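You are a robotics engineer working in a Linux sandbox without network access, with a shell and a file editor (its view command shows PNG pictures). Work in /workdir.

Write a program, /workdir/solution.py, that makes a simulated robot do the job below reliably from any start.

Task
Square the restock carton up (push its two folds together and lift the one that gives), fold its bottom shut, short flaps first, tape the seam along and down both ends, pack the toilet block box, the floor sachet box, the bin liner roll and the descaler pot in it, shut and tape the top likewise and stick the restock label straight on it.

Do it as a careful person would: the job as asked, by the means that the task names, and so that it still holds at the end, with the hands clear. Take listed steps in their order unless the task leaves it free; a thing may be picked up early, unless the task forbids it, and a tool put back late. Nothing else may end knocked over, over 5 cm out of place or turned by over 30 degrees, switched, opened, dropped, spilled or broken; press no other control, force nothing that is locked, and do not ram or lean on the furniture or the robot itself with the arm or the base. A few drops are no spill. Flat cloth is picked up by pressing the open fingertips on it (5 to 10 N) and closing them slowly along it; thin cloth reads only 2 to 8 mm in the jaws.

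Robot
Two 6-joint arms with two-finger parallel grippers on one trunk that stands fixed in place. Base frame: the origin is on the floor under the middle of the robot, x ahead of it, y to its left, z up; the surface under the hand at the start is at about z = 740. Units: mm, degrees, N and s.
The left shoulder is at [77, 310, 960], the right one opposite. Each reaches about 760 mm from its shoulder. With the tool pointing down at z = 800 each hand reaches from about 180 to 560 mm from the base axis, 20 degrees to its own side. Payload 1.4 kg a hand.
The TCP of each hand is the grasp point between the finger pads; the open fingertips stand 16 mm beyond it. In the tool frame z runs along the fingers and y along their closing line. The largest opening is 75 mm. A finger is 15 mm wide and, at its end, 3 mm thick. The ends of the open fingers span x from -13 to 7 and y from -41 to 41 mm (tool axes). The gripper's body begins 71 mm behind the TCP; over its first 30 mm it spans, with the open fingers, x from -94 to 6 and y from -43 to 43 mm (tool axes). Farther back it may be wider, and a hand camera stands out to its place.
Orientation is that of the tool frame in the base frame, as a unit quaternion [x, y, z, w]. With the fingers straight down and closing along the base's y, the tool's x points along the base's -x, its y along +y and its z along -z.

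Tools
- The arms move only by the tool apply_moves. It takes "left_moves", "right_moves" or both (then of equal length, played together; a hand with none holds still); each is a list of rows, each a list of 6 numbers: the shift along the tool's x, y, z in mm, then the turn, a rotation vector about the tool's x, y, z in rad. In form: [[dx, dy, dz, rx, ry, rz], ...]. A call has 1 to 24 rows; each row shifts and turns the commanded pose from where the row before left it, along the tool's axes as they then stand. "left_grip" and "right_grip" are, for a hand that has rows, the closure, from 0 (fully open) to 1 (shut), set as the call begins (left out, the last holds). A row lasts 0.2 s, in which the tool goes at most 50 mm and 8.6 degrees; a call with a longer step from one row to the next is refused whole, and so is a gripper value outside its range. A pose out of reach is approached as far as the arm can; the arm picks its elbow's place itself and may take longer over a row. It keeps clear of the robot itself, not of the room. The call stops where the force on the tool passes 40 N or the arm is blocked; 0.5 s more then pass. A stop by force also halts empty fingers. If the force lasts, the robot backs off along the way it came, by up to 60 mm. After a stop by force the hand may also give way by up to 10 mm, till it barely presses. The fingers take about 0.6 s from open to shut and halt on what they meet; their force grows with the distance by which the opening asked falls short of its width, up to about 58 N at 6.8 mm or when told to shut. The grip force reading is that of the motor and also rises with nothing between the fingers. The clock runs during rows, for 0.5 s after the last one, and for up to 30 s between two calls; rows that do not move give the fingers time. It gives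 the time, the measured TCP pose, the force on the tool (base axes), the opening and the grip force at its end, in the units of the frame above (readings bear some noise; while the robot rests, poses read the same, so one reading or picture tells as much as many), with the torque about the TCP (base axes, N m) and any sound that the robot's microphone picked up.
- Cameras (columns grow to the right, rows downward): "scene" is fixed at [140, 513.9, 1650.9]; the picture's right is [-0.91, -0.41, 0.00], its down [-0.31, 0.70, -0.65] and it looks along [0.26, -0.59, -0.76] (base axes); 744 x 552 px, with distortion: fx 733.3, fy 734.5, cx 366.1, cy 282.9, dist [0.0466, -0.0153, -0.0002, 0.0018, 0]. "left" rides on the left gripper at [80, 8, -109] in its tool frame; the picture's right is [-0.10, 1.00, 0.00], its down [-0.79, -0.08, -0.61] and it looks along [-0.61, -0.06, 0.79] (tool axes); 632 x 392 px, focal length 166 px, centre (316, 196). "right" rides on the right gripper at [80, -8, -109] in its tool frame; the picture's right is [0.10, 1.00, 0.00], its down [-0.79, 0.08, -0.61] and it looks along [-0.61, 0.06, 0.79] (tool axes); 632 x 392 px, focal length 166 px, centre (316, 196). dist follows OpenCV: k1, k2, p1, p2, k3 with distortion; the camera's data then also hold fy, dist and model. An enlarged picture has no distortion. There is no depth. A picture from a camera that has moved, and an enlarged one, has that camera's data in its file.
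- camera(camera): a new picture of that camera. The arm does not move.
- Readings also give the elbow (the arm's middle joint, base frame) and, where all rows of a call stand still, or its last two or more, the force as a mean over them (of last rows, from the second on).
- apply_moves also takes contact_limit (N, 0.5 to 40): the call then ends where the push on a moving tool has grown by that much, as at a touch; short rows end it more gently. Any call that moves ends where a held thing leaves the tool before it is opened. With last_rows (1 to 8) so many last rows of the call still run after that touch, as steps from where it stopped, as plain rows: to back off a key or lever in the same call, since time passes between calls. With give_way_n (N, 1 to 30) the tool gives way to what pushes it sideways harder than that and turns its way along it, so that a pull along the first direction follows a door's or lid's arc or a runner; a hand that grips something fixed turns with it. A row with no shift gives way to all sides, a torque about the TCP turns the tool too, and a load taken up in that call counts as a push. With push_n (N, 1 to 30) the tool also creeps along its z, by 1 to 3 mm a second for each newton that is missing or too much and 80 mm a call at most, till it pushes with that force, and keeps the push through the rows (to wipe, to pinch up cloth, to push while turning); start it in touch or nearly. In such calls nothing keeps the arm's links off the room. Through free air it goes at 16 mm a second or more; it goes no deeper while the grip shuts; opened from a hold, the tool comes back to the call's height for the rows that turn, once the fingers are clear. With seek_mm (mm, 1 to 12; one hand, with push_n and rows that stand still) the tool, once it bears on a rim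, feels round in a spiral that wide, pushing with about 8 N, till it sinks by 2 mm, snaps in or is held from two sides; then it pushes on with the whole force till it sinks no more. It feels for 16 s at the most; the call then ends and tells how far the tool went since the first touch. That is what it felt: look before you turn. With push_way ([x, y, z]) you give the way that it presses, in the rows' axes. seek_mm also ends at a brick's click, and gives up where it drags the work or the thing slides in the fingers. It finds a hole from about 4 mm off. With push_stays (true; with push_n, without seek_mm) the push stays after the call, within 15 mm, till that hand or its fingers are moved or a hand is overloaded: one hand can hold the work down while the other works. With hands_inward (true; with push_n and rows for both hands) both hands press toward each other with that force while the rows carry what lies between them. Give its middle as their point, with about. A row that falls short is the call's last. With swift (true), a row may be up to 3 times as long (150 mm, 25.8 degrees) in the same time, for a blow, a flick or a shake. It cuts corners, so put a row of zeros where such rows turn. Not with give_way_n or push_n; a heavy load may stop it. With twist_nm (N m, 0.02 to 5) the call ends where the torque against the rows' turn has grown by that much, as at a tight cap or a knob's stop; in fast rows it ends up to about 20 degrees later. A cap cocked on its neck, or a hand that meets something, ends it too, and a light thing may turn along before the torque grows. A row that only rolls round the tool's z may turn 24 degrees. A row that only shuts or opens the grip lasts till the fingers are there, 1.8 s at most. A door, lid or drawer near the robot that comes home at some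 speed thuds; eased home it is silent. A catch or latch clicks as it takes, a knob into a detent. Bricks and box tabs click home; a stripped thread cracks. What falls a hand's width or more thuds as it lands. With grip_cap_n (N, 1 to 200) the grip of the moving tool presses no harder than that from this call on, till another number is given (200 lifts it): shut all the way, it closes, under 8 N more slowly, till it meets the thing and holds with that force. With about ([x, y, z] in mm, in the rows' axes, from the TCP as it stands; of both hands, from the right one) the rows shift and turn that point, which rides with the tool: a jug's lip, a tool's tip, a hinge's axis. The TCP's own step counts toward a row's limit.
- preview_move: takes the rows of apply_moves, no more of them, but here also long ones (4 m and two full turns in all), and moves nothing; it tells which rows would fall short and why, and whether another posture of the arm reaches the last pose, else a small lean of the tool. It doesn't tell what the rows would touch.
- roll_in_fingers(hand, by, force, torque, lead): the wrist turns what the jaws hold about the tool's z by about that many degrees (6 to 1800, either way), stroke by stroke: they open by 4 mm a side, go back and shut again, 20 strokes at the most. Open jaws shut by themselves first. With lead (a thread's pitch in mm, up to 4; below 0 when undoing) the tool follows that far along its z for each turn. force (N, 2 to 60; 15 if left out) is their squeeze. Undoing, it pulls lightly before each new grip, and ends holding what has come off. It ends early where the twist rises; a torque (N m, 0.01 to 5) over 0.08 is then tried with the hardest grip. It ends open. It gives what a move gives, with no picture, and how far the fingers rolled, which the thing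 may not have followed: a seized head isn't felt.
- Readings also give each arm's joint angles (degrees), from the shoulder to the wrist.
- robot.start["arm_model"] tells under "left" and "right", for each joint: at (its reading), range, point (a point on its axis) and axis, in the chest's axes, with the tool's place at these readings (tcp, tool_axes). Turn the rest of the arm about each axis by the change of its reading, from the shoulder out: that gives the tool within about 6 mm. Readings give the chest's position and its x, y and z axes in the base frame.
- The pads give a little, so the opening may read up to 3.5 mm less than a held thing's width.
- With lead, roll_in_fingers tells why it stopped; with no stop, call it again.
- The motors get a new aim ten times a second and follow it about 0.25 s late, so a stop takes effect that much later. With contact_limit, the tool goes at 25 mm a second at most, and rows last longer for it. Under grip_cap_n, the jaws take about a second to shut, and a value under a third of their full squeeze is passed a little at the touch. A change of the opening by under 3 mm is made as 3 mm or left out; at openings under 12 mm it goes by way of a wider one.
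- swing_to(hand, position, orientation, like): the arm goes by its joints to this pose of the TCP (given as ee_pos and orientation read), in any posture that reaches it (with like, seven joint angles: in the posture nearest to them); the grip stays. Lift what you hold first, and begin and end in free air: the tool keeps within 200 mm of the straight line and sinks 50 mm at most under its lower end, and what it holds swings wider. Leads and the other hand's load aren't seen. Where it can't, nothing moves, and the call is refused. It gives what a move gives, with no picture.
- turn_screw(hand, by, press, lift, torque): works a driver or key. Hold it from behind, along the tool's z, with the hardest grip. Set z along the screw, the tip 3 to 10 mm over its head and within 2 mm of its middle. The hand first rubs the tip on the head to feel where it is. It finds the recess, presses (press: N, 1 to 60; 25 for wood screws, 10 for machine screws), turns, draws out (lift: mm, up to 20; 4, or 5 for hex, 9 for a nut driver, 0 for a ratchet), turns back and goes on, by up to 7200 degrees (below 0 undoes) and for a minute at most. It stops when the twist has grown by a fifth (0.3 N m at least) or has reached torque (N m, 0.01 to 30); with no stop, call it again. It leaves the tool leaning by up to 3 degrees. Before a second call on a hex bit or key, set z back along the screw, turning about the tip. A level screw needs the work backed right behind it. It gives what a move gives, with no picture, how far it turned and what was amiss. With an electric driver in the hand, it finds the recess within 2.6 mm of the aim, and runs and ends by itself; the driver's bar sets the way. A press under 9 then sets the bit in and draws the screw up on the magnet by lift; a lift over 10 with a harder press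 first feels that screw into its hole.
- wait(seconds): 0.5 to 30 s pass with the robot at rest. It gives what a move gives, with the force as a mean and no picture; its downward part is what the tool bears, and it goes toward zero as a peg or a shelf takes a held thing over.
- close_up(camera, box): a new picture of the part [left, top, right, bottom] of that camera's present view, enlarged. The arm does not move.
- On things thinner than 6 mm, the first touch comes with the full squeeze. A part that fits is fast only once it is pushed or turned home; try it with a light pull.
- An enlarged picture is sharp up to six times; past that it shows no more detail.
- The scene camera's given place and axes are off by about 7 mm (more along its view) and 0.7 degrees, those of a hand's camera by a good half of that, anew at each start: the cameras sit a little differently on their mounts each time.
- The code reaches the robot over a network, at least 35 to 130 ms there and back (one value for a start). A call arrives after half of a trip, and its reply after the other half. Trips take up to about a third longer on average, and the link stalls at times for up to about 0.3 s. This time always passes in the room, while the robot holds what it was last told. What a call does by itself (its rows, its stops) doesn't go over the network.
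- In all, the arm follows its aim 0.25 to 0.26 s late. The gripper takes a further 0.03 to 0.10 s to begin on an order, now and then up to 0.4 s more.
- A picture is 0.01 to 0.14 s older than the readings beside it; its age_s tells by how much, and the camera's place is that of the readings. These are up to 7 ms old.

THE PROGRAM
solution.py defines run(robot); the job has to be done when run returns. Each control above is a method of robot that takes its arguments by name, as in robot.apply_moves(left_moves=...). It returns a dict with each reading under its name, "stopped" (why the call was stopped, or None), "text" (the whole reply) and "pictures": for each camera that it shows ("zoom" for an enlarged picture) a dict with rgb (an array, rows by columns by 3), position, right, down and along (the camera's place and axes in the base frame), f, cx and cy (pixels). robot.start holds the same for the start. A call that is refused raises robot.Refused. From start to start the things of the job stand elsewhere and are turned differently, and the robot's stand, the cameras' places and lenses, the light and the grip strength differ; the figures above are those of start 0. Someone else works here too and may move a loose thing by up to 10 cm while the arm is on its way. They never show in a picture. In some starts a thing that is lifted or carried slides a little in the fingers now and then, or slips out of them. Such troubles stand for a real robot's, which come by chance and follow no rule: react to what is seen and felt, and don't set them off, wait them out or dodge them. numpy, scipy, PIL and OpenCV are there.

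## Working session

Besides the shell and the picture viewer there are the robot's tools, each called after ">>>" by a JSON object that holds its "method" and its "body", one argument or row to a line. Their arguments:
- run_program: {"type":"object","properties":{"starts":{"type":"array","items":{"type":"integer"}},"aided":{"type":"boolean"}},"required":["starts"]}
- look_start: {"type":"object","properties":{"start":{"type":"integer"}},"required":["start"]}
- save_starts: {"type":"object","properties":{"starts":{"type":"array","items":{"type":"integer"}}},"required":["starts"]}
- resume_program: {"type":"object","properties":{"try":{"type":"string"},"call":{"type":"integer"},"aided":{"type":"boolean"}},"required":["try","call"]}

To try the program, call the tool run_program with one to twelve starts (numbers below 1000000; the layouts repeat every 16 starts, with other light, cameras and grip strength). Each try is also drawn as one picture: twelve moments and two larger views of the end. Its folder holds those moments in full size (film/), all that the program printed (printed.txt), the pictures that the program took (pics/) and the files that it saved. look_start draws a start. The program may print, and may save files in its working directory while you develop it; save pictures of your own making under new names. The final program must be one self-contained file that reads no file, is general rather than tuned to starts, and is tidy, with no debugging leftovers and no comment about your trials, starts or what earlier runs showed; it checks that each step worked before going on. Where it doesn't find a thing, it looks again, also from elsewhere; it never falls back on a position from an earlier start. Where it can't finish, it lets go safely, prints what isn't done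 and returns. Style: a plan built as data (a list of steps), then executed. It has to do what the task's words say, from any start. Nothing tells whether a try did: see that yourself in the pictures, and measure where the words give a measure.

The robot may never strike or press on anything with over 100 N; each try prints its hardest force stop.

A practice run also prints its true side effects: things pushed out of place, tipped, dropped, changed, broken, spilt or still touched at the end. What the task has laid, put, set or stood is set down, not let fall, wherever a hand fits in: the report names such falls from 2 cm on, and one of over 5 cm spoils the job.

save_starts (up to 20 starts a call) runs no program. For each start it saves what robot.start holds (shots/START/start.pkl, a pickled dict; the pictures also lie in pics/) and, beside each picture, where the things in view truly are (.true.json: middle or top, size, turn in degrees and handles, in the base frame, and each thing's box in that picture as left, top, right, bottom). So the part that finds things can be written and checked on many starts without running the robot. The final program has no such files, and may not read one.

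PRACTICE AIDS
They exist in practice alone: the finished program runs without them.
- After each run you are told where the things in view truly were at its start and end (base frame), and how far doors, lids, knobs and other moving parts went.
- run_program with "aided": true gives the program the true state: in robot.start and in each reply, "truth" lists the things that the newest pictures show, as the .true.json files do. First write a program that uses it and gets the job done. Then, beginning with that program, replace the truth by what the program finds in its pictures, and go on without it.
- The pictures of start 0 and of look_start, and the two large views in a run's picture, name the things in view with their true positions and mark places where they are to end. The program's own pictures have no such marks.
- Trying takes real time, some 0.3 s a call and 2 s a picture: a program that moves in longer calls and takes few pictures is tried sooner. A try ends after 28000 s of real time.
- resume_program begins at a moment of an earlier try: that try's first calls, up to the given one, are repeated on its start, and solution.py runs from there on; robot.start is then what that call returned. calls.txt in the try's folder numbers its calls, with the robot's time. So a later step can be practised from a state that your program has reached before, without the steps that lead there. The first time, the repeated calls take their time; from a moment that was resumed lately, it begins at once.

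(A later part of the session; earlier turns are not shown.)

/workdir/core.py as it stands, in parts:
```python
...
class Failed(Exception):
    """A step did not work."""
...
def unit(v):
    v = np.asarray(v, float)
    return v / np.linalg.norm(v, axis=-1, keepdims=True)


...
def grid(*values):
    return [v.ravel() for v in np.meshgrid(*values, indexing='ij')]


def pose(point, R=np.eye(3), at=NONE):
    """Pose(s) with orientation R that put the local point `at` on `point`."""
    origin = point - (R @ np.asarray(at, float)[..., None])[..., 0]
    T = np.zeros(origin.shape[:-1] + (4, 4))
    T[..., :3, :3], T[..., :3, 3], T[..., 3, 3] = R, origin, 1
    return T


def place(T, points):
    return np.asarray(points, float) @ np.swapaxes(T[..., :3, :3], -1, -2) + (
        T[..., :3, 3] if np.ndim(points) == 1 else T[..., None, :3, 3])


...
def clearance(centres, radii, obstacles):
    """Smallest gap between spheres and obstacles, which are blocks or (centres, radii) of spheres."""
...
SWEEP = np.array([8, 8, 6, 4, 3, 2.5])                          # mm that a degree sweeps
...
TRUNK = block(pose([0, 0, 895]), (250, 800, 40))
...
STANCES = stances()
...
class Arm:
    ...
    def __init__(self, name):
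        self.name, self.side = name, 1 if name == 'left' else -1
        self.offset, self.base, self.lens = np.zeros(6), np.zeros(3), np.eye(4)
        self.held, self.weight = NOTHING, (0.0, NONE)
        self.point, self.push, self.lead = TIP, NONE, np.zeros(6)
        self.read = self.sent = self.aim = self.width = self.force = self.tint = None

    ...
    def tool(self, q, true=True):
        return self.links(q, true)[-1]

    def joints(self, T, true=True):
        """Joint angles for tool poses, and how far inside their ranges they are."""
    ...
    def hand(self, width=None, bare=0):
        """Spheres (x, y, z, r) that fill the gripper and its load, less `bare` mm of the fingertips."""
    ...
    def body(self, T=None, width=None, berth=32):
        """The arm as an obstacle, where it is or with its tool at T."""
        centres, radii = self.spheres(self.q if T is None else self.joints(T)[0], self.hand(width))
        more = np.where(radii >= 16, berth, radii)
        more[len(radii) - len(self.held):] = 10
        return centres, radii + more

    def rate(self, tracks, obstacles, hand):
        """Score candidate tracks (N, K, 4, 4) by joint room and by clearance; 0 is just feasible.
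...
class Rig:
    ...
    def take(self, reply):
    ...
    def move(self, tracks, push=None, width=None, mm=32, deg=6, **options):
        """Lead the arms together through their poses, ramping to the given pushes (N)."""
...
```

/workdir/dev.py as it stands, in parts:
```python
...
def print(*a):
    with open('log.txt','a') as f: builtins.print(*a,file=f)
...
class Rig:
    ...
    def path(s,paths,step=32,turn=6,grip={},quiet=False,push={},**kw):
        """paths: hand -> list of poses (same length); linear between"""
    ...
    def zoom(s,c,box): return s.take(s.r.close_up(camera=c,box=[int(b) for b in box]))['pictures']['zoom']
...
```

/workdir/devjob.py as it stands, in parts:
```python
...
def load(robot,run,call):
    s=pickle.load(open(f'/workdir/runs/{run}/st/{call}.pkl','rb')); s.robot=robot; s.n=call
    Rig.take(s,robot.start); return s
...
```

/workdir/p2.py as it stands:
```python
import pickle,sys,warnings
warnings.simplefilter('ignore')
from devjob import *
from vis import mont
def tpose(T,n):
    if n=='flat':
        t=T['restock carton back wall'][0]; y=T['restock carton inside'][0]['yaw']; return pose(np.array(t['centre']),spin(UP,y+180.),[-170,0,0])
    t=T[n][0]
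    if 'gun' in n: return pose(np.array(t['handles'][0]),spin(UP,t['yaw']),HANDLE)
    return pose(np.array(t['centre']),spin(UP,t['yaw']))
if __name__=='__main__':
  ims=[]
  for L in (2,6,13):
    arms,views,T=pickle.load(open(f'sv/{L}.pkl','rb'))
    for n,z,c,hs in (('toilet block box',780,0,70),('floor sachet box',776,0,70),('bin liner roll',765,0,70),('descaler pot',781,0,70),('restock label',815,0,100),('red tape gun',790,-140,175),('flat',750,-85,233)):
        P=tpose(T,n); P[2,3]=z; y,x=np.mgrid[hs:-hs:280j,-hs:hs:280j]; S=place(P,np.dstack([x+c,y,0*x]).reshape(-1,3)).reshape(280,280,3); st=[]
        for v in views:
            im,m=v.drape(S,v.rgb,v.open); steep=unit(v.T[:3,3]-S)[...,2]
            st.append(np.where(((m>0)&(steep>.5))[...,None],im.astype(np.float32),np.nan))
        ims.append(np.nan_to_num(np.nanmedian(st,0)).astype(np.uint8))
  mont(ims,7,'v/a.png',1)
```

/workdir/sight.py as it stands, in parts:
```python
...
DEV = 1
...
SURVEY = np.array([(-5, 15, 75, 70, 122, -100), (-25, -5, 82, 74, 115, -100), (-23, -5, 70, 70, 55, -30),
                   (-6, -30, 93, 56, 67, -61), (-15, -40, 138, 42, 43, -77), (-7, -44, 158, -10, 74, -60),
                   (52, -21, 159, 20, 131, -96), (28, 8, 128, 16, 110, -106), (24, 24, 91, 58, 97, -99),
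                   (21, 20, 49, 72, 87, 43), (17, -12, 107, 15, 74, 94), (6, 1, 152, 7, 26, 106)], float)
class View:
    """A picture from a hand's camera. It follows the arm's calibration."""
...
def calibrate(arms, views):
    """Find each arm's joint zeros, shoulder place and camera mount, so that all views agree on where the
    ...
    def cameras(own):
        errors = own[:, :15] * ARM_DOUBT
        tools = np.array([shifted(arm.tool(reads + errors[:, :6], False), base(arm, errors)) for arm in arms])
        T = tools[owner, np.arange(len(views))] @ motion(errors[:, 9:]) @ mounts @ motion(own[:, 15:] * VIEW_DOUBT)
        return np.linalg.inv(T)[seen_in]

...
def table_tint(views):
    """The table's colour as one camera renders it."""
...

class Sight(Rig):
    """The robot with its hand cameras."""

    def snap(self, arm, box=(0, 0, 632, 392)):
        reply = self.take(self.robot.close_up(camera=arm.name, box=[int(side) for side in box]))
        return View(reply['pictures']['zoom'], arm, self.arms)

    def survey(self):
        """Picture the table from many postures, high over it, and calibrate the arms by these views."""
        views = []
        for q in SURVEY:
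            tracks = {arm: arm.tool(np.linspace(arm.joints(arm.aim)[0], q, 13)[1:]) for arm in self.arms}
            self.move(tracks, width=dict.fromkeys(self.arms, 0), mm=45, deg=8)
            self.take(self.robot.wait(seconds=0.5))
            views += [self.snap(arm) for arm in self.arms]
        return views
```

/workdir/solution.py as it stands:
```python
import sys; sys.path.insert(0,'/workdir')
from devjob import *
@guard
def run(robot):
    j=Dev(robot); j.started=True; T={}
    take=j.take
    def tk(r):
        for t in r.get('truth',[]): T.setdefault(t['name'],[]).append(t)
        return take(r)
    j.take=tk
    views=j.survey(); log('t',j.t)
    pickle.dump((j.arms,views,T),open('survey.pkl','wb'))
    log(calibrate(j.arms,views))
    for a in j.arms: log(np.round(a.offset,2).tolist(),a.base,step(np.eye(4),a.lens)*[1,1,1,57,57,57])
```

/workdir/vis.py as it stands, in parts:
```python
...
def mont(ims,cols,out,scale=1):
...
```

```bash
cd /workdir && for r in 048 049 050; do echo "#### $r"; cat runs/${r}_start0/solution.py; cut -c1-230 runs/${r}_start0/log.txt; done; cat d9.py d11.py d12.py d13.py d14.py
```

```text
#### 048
import sys; sys.path.insert(0,'/workdir')
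from devjob import *
@guard
def run(robot):
    j=load(robot,'047_start0',170); j.upright(); j.box=pose([449,-146,876],spin(UP,142))
    gun=pose([360,-604,769],spin(UP,32),HANDLE)
    j.put_gun(gun); j.watch('gun down',400,gun[:3,3]); log(true_gun(j))
    j.things.append((place(gun,GUN[:,:3]),GUN[:,3]))
    j.box=j.box@pose(NONE,spin([1,0,0],180)); j.upper,j.lower=(0,0,0,0),(90,90,90,90)
    j.turn_over(np.array([470,-160,110]),827)
    j.stand_up(np.array([440,-150,100.]),793); j.upright()
    j.watch('upright')
gun down #177 t331 | l [334. 248. 988.] err [-1. -0. -0.] F[ 3. -0.  2.] w0 | r [ 383. -587.  826.] err [0. 3. 1.] F[-0.  2. -3.] w60
      [ 449. -146.  876.] hd 142 z [  -0.   -0. -100.] bB90 bW91 fB90 lB90 lT0 lW89 rB90 rW89 
([434.0, -539.0, 769.0], 32.0, 0, [[364.0, -603.0, 769.0]], [307.0, 125.0, 58.0])
   turn the carton left 2400 score 1.44 room 23.0 z [ 0.8 -0.4 -0.3] x [ 0.   0.6 -0.8]
   turn the carton right 5310 score 1.09 room 16.0 z [ 0.5  0.8 -0.3] x [-0.6  0.5  0.6]
clamped #183 t345 | l [329. -95. 876.] err [-3. -2. -0.] F[-9. 10.  2.] w75 | r [ 516. -273.  878.] err [ 4. -4.  2.] F[10. -9. -0.] w0
      [ 450. -145.  878.] hd 142 z [   1.   -1. -100.] bB90 bT-1 bW91 fB90 lB90 lT0 lW89 rB90 rW89 
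turned #186 t352 | l [423. -43. 916.] err [-4. -1.  0.] F[-9.  8. -1.] w75 | r [ 516. -282.  947.] err [ 3. -4.  3.] F[ 3. -7.  0.] w0
      [ 496. -150.  897.] hd 111 z [-69. -28. -67.] bB90 bW91 fB90 fT1 lB90 lT0 lW89 rB90 rW89 
set down #190 t356 | l [419. -22. 856.] err [-1. -1. -1.] F[ 3. -2. -4.] w75 | r [ 519. -300.  886.] err [-1. -1.  1.] F[-5.  5.  2.] w0
      [ 489. -149.  829.] hd 112 z [-93. -37.  -0.] bB90 bT1 bW91 fB90 fT1 lB90 lT0 lW89 rB90 
   stand the carton up right 14 score 1.65 room 25.0 z [ 0.7  0.2 -0.7] x [ 0.3 -0.9 -0. ]
tipped #195 t373 | l [418. -22. 856.] err [-1. -1. -1.] F[ 3. -1. -1.] w75 | r [ 529. -137.  969.] err [-3. -1. -1.] F[-7. -3. -2.] w59
      [ 539. -129.  842.] hd 112 z [-80. -32.  51.] bT1 bW91 fB90 fT1 lB90 lT0 lW89 rT0 rW89 
pinched #197 t374 | l [418. -22. 856.] err [-1. -1. -1.] F[ 3. -2. -2.] w75 | r [ 531. -137.  973.] err [-1. -1.  3.] F[-4. -1. -1.] w3
      [ 538. -127.  841.] hd 112 z [-68. -29.  68.] bT1 bW91 fB90 fT-2 lB90 lT0 lW89 rT0 rW89 
carried #199 t378 | l [416. -21. 856.] err [-3. -0. -1.] F[ 3. -1. -2.] w75 | r [ 366. -167.  972.] err [-1. -6.  3.] F[1. 1. 3.] w3
      [ 379. -161.  841.] hd 100 z [-74. -14.  66.] bB90 bT1 fB90 fT-2 lB90 lT0 lW89 rT0 rW89 
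loose #202 t382 | l [421. -20. 855.] err [ 2.  1. -2.] F[ 2. -1. -2.] w75 | r [ 458. -149.  942.] err [-4. -3. -1.] F[-3. -1. -0.] w50
      [ 395. -160.  792.] hd 102 z [ -0.  -0. 100.] bB90 bT1 bW91 fB90 fT1 lB90 lT0 lW89 rT0 rW89 
free #204 t386 | l [421. -20. 855.] err [ 2.  1. -2.] F[ 2. -1. -2.] w75 | r [ 526. -135.  943.] err [-2. -1. -1.] F[-8. -3. -4.] w50
      [ 416. -155.  792.] hd 101 z [ -0.  -0. 100.] bB90 bT1 bW91 fB90 fT-1 lB90 lT0 lW89 rT0 rW89 
upright #205 t386 | l [421. -20. 855.] err [ 2.  1. -2.] F[ 2. -1. -2.] w75 | r [ 526. -135.  943.] err [-2. -1. -1.] F[-8. -3. -4.] w50
      [ 416. -155.  792.] hd 101 z [ -0.  -0. 100.] bB90 bT1 bW91 fB90 fT-1 lB90 lT0 lW89 rT0 rW89 
#### 049
import sys; sys.path.insert(0,'/workdir')
from devjob import *
from lay import truth
def feeder(t): return block(pose(t['centre'],spin(UP,t['yaw'])),(120,118,75),[0,26,-38])
@guard
def run(robot):
    j=load(robot,'048_start0',205); T=truth(0)
    j.things={'gun':j.things[-1],'easel':j.things[0],'feeder':feeder(T['restock label'])}
    j.goods={n:pose(T[n]['centre'],spin(UP,T[n]['yaw'])) for n in GOODS}
    j.ground=np.array([T[:2,3] for T in j.goods.values()]+[[420+a,-135+b] for a in(-135,135) for b in (120,-290)])
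    for a in j.arms: j.park(a)
    j.watch('parked'); j.upright()
    j.pack()
    log({n:(j.truth[n]['centre'],j.truth[n]['tilt']) for n in GOODS if n in j.truth})
    for a in j.arms: j.park(a)
    j.watch('end'); j.upright(); j.mark('packed')
    j.fold_short(124); j.upright(); j.mark('short')
    j.fold_near(pose(j.box[:3,3]+[15,10,0],spin(UP,136))); j.upright(); j.mark('near')
    j.fold_far(); j.upright(); j.hold_flaps(); j.upright(); j.mark('held')
parked #209 t397 | l [304. 449. 987.] err [ 0. -3. -0.] F[ 0. -1. -2.] w75 | r [ 308. -438.  988.] err [ 4. 14.  1.] F[ 4. -2.  3.] w50
      bT-2 bW91 rT0 rW89 
   descaler pot score 0.69 left None
gripped #214 t410 | l [316. 224. 756.] err [-6. -3. -3.] F[ 1. -0.  1.] w50 | r [ 307. -437.  988.] err [ 3. 14.  0.] F[ 3. -0.  2.] w50
      [581. -98. 825.] hd 118 z [-40. -21.  89.] bB90 bT-2 bW91 fB90 lB90 lT1 lW89 
lowered #219 t421 | l [ 396. -235.  775.] err [-8. -6.  5.] F[0. 0. 1.] w50 | r [ 306. -437.  987.] err [ 2. 14. -0.] F[ 2. -0.  1.] w50
      [ 573. -185.  828.] hd 106 z [-96. -27.   0.] bB90 bT0 bW91 fT2 lB90 lT1 lW89 rT0 rW89 
packed #222 t425 | l [ 407. -202.  984.] err [-6. -3. -4.] F[ 4. -6.  1.] w60 | r [ 306. -437.  987.] err [ 2. 14. -0.] F[ 2. -0.  1.] w50
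      [ 553. -187.  838.] hd 98 z [-96. -14.  23.] bT0 bW91 fB90 fT-1 lB90 lT1 lW89 rB90 rT0 rW89 
   toilet block box score 0.68 right None
gripped #229 t443 | l [303. 449. 987.] err [-1. -3. -0.] F[2. 2. 2.] w60 | r [413. 111. 753.] err [-7.  8. -4.] F[-7. -5. 17.] w58
      [ 556. -182.  838.] hd 95 z [-97.  -9.  22.] bB90 bT0 bW91 fB90 lB90 lT1 lW89 rB90 rW89 
Traceback (most recent call last):
  File "/workdir/devjob.py", line 64, in run
    try: f(robot)
         ~^^^^^^^
  File "solution.py", line 13, in run
    j.pack()
    ~~~~~~^^
  File "/workdir/job.py", line 379, in pack
    self.carry(name, *ways[name][1])
    ~~~~~~~~~~^^^^^^^^^^^^^^^^^^^^^^
  File "/workdir/job.py", line 353, in carry
    raise Failed(f'the {name} is not in the jaws')
core.Failed: the toilet block box is not in the jaws

#### 050
import sys; sys.path.insert(0,'/workdir')
from devjob import *
from lay import truth
def feeder(t): return block(pose(t['centre'],spin(UP,t['yaw'])),(120,118,75),[0,26,-38])
@guard
def run(robot):
    j=load(robot,'048_start0',205); T=truth(0)
    j.things={'gun':j.things[-1],'easel':j.things[0],'feeder':feeder(T['restock label'])}
    j.goods={n:pose(T[n]['centre'],spin(UP,T[n]['yaw'])) for n in GOODS}
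    j.park(j.left); j.watch('l')
    a=j.right
    way=a.route(pose([300, 450 * a.side, 1000], leaning(20 * a.side, 15, 0)),j.room()+j.shape()+[TRUNK,j.left.body(berth=45)],a.hand())
    log(a.joints(np.array(way))[0][::3])
    j.park(j.right); log(j.last['text']); j.watch('r')
    log(a.joints(a.sent,true=False)[0]-a.read)
l #208 t392 | l [304. 449. 986.] err [ 0. -3. -1.] F[ 3. -0. -0.] w75 | r [ 500. -105.  914.] err [-28.  28. -30.] F[-1. -2. -2.] w50
      [582. -99. 825.] hd 118 z [-40. -21.  89.] bB90 bT-2 bW91 fB90 fT1 lB90 lT1 lW89 rT0 
[[ 22.4  37.7  62.1  61.   94.7 -72.7]
 [ 14.5  32.4  67.3  61.7  93.6 -63.3]
 [  6.6  27.1  72.6  62.4  92.5 -53.9]
 [ -1.3  21.8  77.9  63.2  91.4 -44.4]
 [ -9.2  16.5  83.1  63.9  90.3 -35. ]
 [-17.1  11.2  88.4  64.6  89.2 -25.6]
 [-25.    5.9  93.7  65.3  88.1 -16.2]]
time_s: 397.1
left_ee_pos: [298.3, 452.7, 1000.4]
left_orientation: [-0.205, 0.968, 0.042, 0.141]
left_contact_force: [2.1, 0.0, -2.5]
left_ft_torque: [0.05, -0.06, 0.05]
left_gripper_width: 75.0
left_finger_force: 0.0
left_joint angles: [-32.0, -3.7, 0.0, 103.0, 63.7, 89.0, -8.0]
left_elbow: [63.1, 302.0, 1223.0]
right_ee_pos: [302.1, -425.4, 993.0]
right_orientation: [0.129, 0.979, -0.051, 0.147]
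right_contact_force: [4.8, -2.5, 3.3]
right_ft_torque: [-0.01, 0.07, 0.06]
right_gripper_width: 50.1
right_finger_force: 0.1
right_joint angles: [-25.5, -6.9, 0.0, 107.7, 61.3, 90.4, -10.5]
right_elbow: [48.9, -294.9, 1221.8]
right joints allow a turn about the tool's z of: [140.0, -110.0]
chest position: [0.0, -0.0, 960.0]
chest axes: [[1.0, 0.0, 0.0], [0.0, 1.0, 0.0], [0.0, 0.0, 1.0]]
r #210 t397 | l [304. 449. 987.] err [ 0. -3. -1.] F[ 2.  0. -2.] w75 | r [ 306. -437.  988.] err [ 2. 14.  1.] F[ 5. -2.  3.] w50
      bT-2 bW91 rT0 rW89 
[-5.2  8.5 -9.7  9.8 -3.8  2.5]
from carton import *
import sys
L,R=Arm('left'),Arm('right'); L.width=R.width=22
def held(g): return np.c_[place(np.linalg.inv(g),GUN[:,:3]),GUN[:,3]]
ST=STANCES[::2]; ST=ST[ST[:,2,2]<-.3]
def study(cx,cy,hd,z,a=-195,ex=640,taus=(0,15,30,45),hold=True):
    box=pose([cx,cy,z],spin(UP,hd)); out=[]
    for tau in taus:
      g=grasp(a,tau,-1); R.held=held(g)
      for g1 in (60,85):
       for g2 in (140,160):
        X=np.array([-150,-134,-134,0,60,118,134,134,134.]); Z=53+np.array([-62,-62,0,12,12,12,0,-62,-62.]); G=np.array([g1,g1,g1,g1+10,100,g2-15,g2,g2,125])
        tr=gun_pose(box,X,Z,G)@g; q,room=R.joints(tr)
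        gap=clearance(*R.spheres(q,R.hand(22)[:-len(GUN)]),[FLOOR,TRUNK,easel(ex),block(box,(244,174,106))]).min()
        room=min(room.min(),gap,70-np.abs(np.diff(q,axis=0)).max())
        if room<10: continue
        obs=[FLOOR,TRUNK,easel(ex),block(box,(244,174,106))]+[R.body(T,22) for T in tr[4:]]
        best=(-9,)
        for x,y in((-60,-62),(30,-62),(95,-62),(-60,62),(20,62),(95,62)):
            T=pose(place(box,[x,y,56]),ST,TIP)
            sc=L.rate(T[:,None],[obs],L.hand(0,20)); k=sc.argmax()
            best=max(best,(round(float(sc[k]),1),x,y))
        out.append((min(round(room/15,1),best[0]),tau,g1,g2,round(room),best))
    return max(out) if out else None
if __name__=='__main__':
  z=int(sys.argv[1])
  for cx,cy in((400,-100),(400,-180),(400,-260),(460,-60),(460,-140),(460,-220)):
    for hd in (110,125,140,155,170):
        print(cx,cy,hd,z,study(cx,cy,hd,z),flush=True)
from carton import *
import sys
L,R=Arm('left'),Arm('right'); L.width=R.width=22
def held(g): return np.c_[place(np.linalg.inv(g),GUN[:,:3]),GUN[:,3]]
ST=STANCES[::3]; ST=ST[ST[:,2,2]<-.35]
def study(cx,cy,hd,z,ex=None):
    ex=ex or cx+210
    box=pose([cx,cy,z],spin(UP,hd)); out=[]
    st=[FLOOR,TRUNK,easel(ex),block(box,(244,174,106))]
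    P=np.array([(x,-62,56) for x in(-20,20,60,100)]); T=pose(place(box,P)[:,None],ST,TIP).reshape(-1,4,4); which=np.repeat(np.arange(len(P)),len(ST))
    ok=L.rate(T[:,None],[st],L.hand(0,20))>.75; T=T[ok]; which=which[ok]
    if not len(T): return None
    q=L.joints(T)[0]; q=q+np.array([0,2.2,1.2,0,0,0]); c,r=L.spheres(q,L.hand(0,20))
    for tau in (0,15,30,45):
     for a in (-195,-235):
      g=grasp(a,tau,-1); R.held=held(g)
      for g2 in (138,160):
        X=np.array([-150,-134,-134,0,60,118,134,134,134.]); Z=53+np.array([-58,-58,0,12,12,12,0,-55,-55.]); G=np.array([85,85,85,95,100,g2-15,g2,g2,125])
        tr=gun_pose(box,X,Z,G)@g; q,room=R.joints(tr)
        C,Rr=R.spheres(q,R.hand(22)); n=len(GUN)
        gap=clearance(C[:,:-n],Rr[:-n],st).min()
        room=min(room.min(),gap,70-np.abs(np.diff(q,axis=0)).max())
        if room<12: continue
        arm=clearance(c,r,[(C[k,:-n],Rr[:-n]) for k in range(4,9)]); gun=clearance(c,r,[(C[k,-n:],Rr[-n:]) for k in range(4,9)])
        sc=np.minimum(arm,gun+45); k=sc.argmax()
        out.append((round(float(sc[k])),round(float(room)),tau,a,g2,int(P[which[k],0]),T[k,:3,2].round(1).tolist()))
    return max(out) if out else None
if __name__=='__main__':
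  z=int(sys.argv[1])
  for cx,cy in((380,-120),(380,-200),(440,-80),(440,-150),(440,-230),(500,-100),(500,-180),(500,-260)):
    for rel in (95,105,115,125):
        hd=round(heading(np.array([cx-60,cy+300]))+rel)
        print(cx,cy,rel,hd,study(cx,cy,hd,z),flush=True)
from ghost import *
for cx,cy,hd in((449,-146,142),(400,-120,136),(440,-230,130),(500,-150,140),(500,-260,130)):
    j=Ghost([easel(cx+230)]); j.box=pose([cx,cy,876],spin(UP,hd)@spin([1,0,0],180)); j.lower=(90,)*4; j.loud=cx==449
    try:
        j.turn_over(np.array([cx+30,cy,105]),827); j.stand_up(np.array([cx,cy,100.]),793)
    except Failed as e: print(e)
    print(cx,cy,hd,j.scores)
from ghost import *
from lay import truth
import time
def feeder(t): return block(pose(t['centre'],spin(UP,t['yaw'])),(120,118,75),[0,26,-38])
for s in map(int,sys.argv[1:]):
    T=truth(s); c=T.get('restock carton',{'centre':[480,-250,0]})['centre']
    g=Ghost({'feeder':feeder(T['restock label'])}); g.lower=(90,)*4
    g.goods={n:pose(T[n]['centre'],spin(UP,T[n]['yaw'])) for n in GOODS}
    g.ground=np.array([T[:2,3] for T in g.goods.values()]+[[c[0]+a,c[1]+b] for a in(-135,135) for b in (120,-290)])
    p=np.array([min(c[0],440),c[1]-30,793]); g.box=pose(p,spin(UP,heading(p-[60,-300,0])+77))
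    g.loud=True; t0=time.time(); print(s,p)
    try: g.pack()
    except Failed as e: print('FAILED',e)
    print('   t',round(time.time()-t0))
from ghost import *
import job
g=Ghost(); g.lower=(90,)*4; a=g.right
for st in ([420,-165,88],[420,-165,98],[420,-165,108],[440,-270,83]):
  g.box=pose([*st[:2],793],spin(UP,st[2])); print(st)
  for n,x in zip(GOODS,(50,58,50,62)):
    G,like=g.grips(n); o=[]
    for sx,y in ((1,25),(-1,25),(1,-36),(-1,-36)):
        job.SLOTS[n]=(sx*x,y); t2,s2=g.in_carton(a,G,n); k=s2.argmax(); o.append(f'{s2[k]:5.2f} ({(s2>0.2).sum():3d})')
    print('  ',n[:10],*o)
```

```bash
cd /workdir && cat > p6.py <<'E'
from p2 import *
import glob
fs=sorted(glob.glob('runs/00[1-7]_start0/pics/*zoom.png'))
print(len(fs),fs[:30])
E
python3 p6.py; ls v pics | head -40
```

```text
93 ['runs/002_start0/pics/001_zoom.png', 'runs/002_start0/pics/002_zoom.png', 'runs/002_start0/pics/003_zoom.png', 'runs/002_start0/pics/004_zoom.png', 'runs/002_start0/pics/005_zoom.png', 'runs/002_start0/pics/006_zoom.png', 'runs/002_start0/pics/007_zoom.png', 'runs/002_start0/pics/008_zoom.png', 'runs/002_start0/pics/009_zoom.png', 'runs/002_start0/pics/010_zoom.png', 'runs/004_start0/pics/003_zoom.png', 'runs/004_start0/pics/004_zoom.png', 'runs/004_start0/pics/005_zoom.png', 'runs/004_start0/pics/008_zoom.png', 'runs/004_start0/pics/012_zoom.png', 'runs/004_start0/pics/015_zoom.png', 'runs/004_start0/pics/039_zoom.png', 'runs/004_start0/pics/041_zoom.png', 'runs/004_start0/pics/046_zoom.png', 'runs/005_start0/pics/005_zoom.png', 'runs/005_start0/pics/007_zoom.png', 'runs/005_start0/pics/010_zoom.png', 'runs/005_start0/pics/012_zoom.png', 'runs/005_start0/pics/014_zoom.png', 'runs/005_start0/pics/017_zoom.png', 'runs/005_start0/pics/019_zoom.png', 'runs/005_start0/pics/021_zoom.png',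 'runs/005_start0/pics/024_zoom.png', 'runs/005_start0/pics/027_zoom.png', 'runs/006_start0/pics/005_zoom.png']
pics:

v:
006_start0.png
006_start16.png
a.png
b.png
m0.png
m1.png
o1
o1.txt
o2
o2.txt
vox0.npy
vox1.npy
```

```bash
cd /workdir && python3 - <<'E'
from vis import *
import glob
fs=sorted(glob.glob('runs/002_start0/pics/*zoom.png'))
mont(fs,5,'v/a.png',.45)
E
```

```text
(no output)
```

View /workdir/v/a.png

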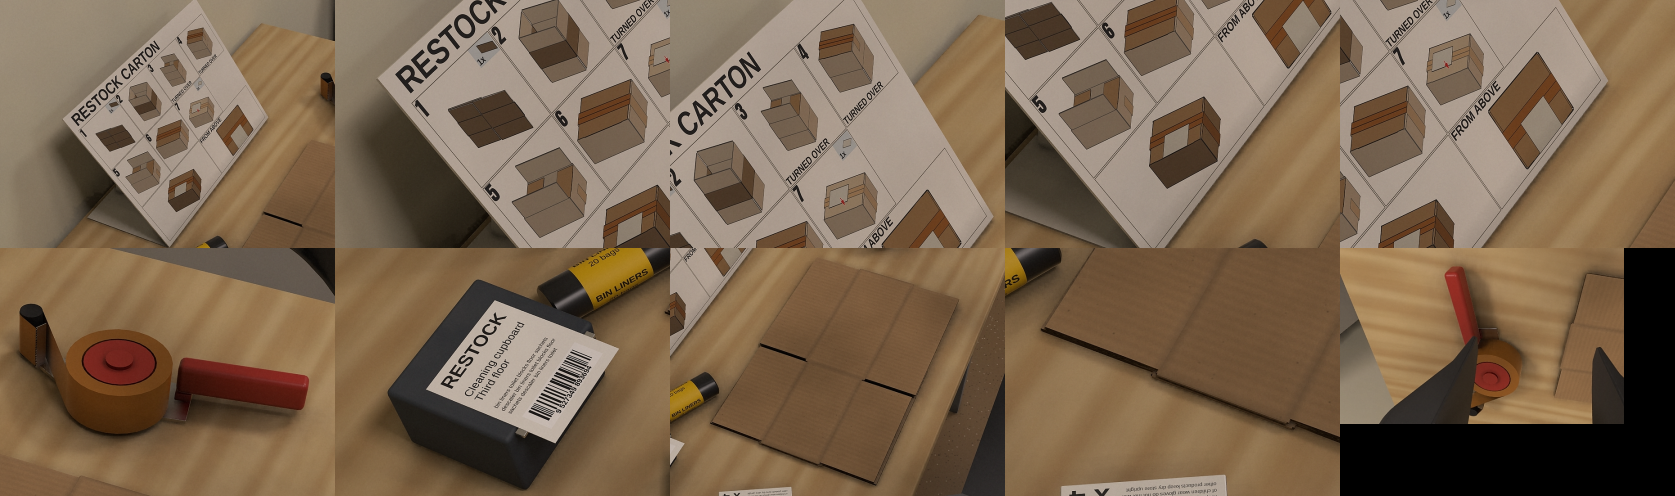

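```bash
cd /workdir && python3 - <<'E'
import re
s=open('sight.py').read()
i=s.index('class Sight(Rig):')
s=s[:i]+'''class Sight(Rig):
    """The robot with its hand cameras."""

    def snap(self, arm, box=(0, 0, *PICTURE)):
        reply = self.take(self.robot.close_up(camera=arm.name, box=[int(side) for side in box]))
        return View(reply['pictures']['zoom'], arm, self.arms)

    def survey(self):
        """Picture the table from many postures, high over it, and calibrate the arms by these views."""
        views = []
        for q in SURVEY:
            tracks = {arm: arm.tool(np.linspace(arm.joints(arm.aim)[0], q, 13)[1:]) for arm in self.arms}
            self.move(tracks, width=dict.fromkeys(self.arms, 0), mm=45, deg=8)
            self.take(self.robot.wait(seconds=0.5))
            views += [self.snap(arm) for arm in self.arms]
        if calibrate(self.arms, views) > 0.8:
            raise Failed('the pictures do not agree on where the arms are')
        for arm in self.arms:
            own = [view for view in views if view.arm is arm]
            arm.aim, arm.tint = arm.tool(arm.joints(arm.aim - pose(arm.base) + np.eye(4) if 0 else arm.sent, true=False)[0] + arm.offset - arm.lead), table_tint(own)
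            arm.eye, arm.focal = arm.lens @ own[0].mount, own[0].f
        return views

    def glance(self, points, margin=25):
        """Enlarged views of some points, from each hand camera that has most of them in sight as it stands."""
        views = []
        for arm in self.arms:
            local = place(np.linalg.inv(arm.now @ arm.eye), points)
            pixels = PICTURE / 2 + arm.focal * local[:, :2] / local[:, 2:].clip(1)
            inside = (np.abs(pixels / PICTURE - 0.5) < 0.5).all(1)
            far = np.median(local[:, 2])
            if inside.mean() > 0.6 and far < 650:
                low, high = pixels[inside].min(0), pixels[inside].max(0)
                size = PICTURE * np.clip(((high - low + 2 * margin * arm.focal / far) / PICTURE).max(), 0.2, 1)
                corner = np.clip((low + high - size) / 2, 0, PICTURE - size)
                views.append(self.snap(arm, np.r_[corner, corner + size]))
        return views

    def lookout(self, arm, point, far, obstacles, avoid=()):
        """A pose from which the arm's camera has a steep and clear view of a point, unlike those to avoid."""
        aside, k = grid([-0.4, 0, 0.4], np.arange(len(STANCES)))
        rays = (STANCES[k] @ unit(np.c_[0 * aside - 0.15, aside, 0 * aside + 1])[..., None])[..., 0]
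        steep = (rays[:, 2] < -0.6) & (rays[:, 2] > -0.95)
        for ray in avoid:
            steep &= rays @ ray < 0.9
        poses = pose(point - far * rays[steep], STANCES[k[steep]], arm.eye[:3, 3])
        other = self.other(arm).body(berth=55)
        scores = arm.rate(poses[:, None], [[TRUNK, other, *obstacles]], arm.hand()).clip(None, 1.2)
        sight = point - np.linspace(0.25, 0.9, 5)[:, None] * far * rays[steep][:, None]
        scores = np.where(scores > 0.4, scores + clearance(sight, 0, [other]).clip(None, 60) / 60, -9)
        scores -= np.linalg.norm((arm.joints(poses)[0] - arm.q) * SWEEP, axis=1) / 500
        return poses[scores.argmax()], rays[steep][scores.argmax()], scores.max()
'''
s=s.replace("arm.aim, arm.tint = arm.tool(arm.joints(arm.aim - pose(arm.base) + np.eye(4) if 0 else arm.sent, true=False)[0] + arm.offset - arm.lead), table_tint(own)",
 "arm.aim, arm.tint = arm.tool(arm.joints(arm.sent, true=False)[0] + arm.offset - arm.lead), table_tint(own)")
s=s.replace("DEV = 1\n","PICTURE = np.array([632.0, 392.0])\n")
s=re.sub(r"    if DEV: print.*\n","",s)
open('sight.py','w').write(s)
s=open('core.py').read()
s=s.replace("self.read = self.sent = self.aim = self.width = self.force = self.tint = None","self.read = self.sent = self.aim = self.width = self.force = self.tint = self.eye = self.focal = None")
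open('core.py','w').write(s)
E
cat runs/052_start16/log.txt; python3 - <<'E'
import pickle,sys
sys.path.insert(0,'/workdir')
from devjob import *
arms,views,T=pickle.load(open('/workdir/sv/0.pkl','rb'))
print(T.keys())
for n in T:
    if 'leaflet' in n or 'feeder' in n: print(T[n][0])
E
```

```text
t 61.0
0.26
[0.31, 0.36, 0.19, 2.03, -1.97, -4.04] [15.4  7.4  1.3] [ 5.6  0.6 -4.3  0.3 -0.2  0.1]
[-0.76, 0.24, -0.11, -5.32, 0.4, -2.27] [-20.8  14.7   5.1] [-0.1  1.4 -1.9  0.1  0.3 -0. ]
dict_keys(['restock carton', 'toilet block box', 'restock carton inside', 'floor sachet box', 'bin liner roll', 'descaler pot', 'restock label', 'red tape gun', 'restock carton right wall', 'restock carton right top flap', 'restock carton back wall', 'restock carton back top flap', 'restock carton right bottom flap', 'restock carton back bottom flap', 'restock carton front bottom flap', 'restock carton left bottom flap', 'restock carton left wall', 'restock carton front top flap', 'restock carton left top flap', 'label feeder'])
{'name': 'label feeder', 'centre': [621.0, 115.0, 777.0], 'size': [120.0, 118.0, 75.0], 'yaw': -90.0, 'tilt': 0, 'foot_top_z': [740.0, 815.0]}
```

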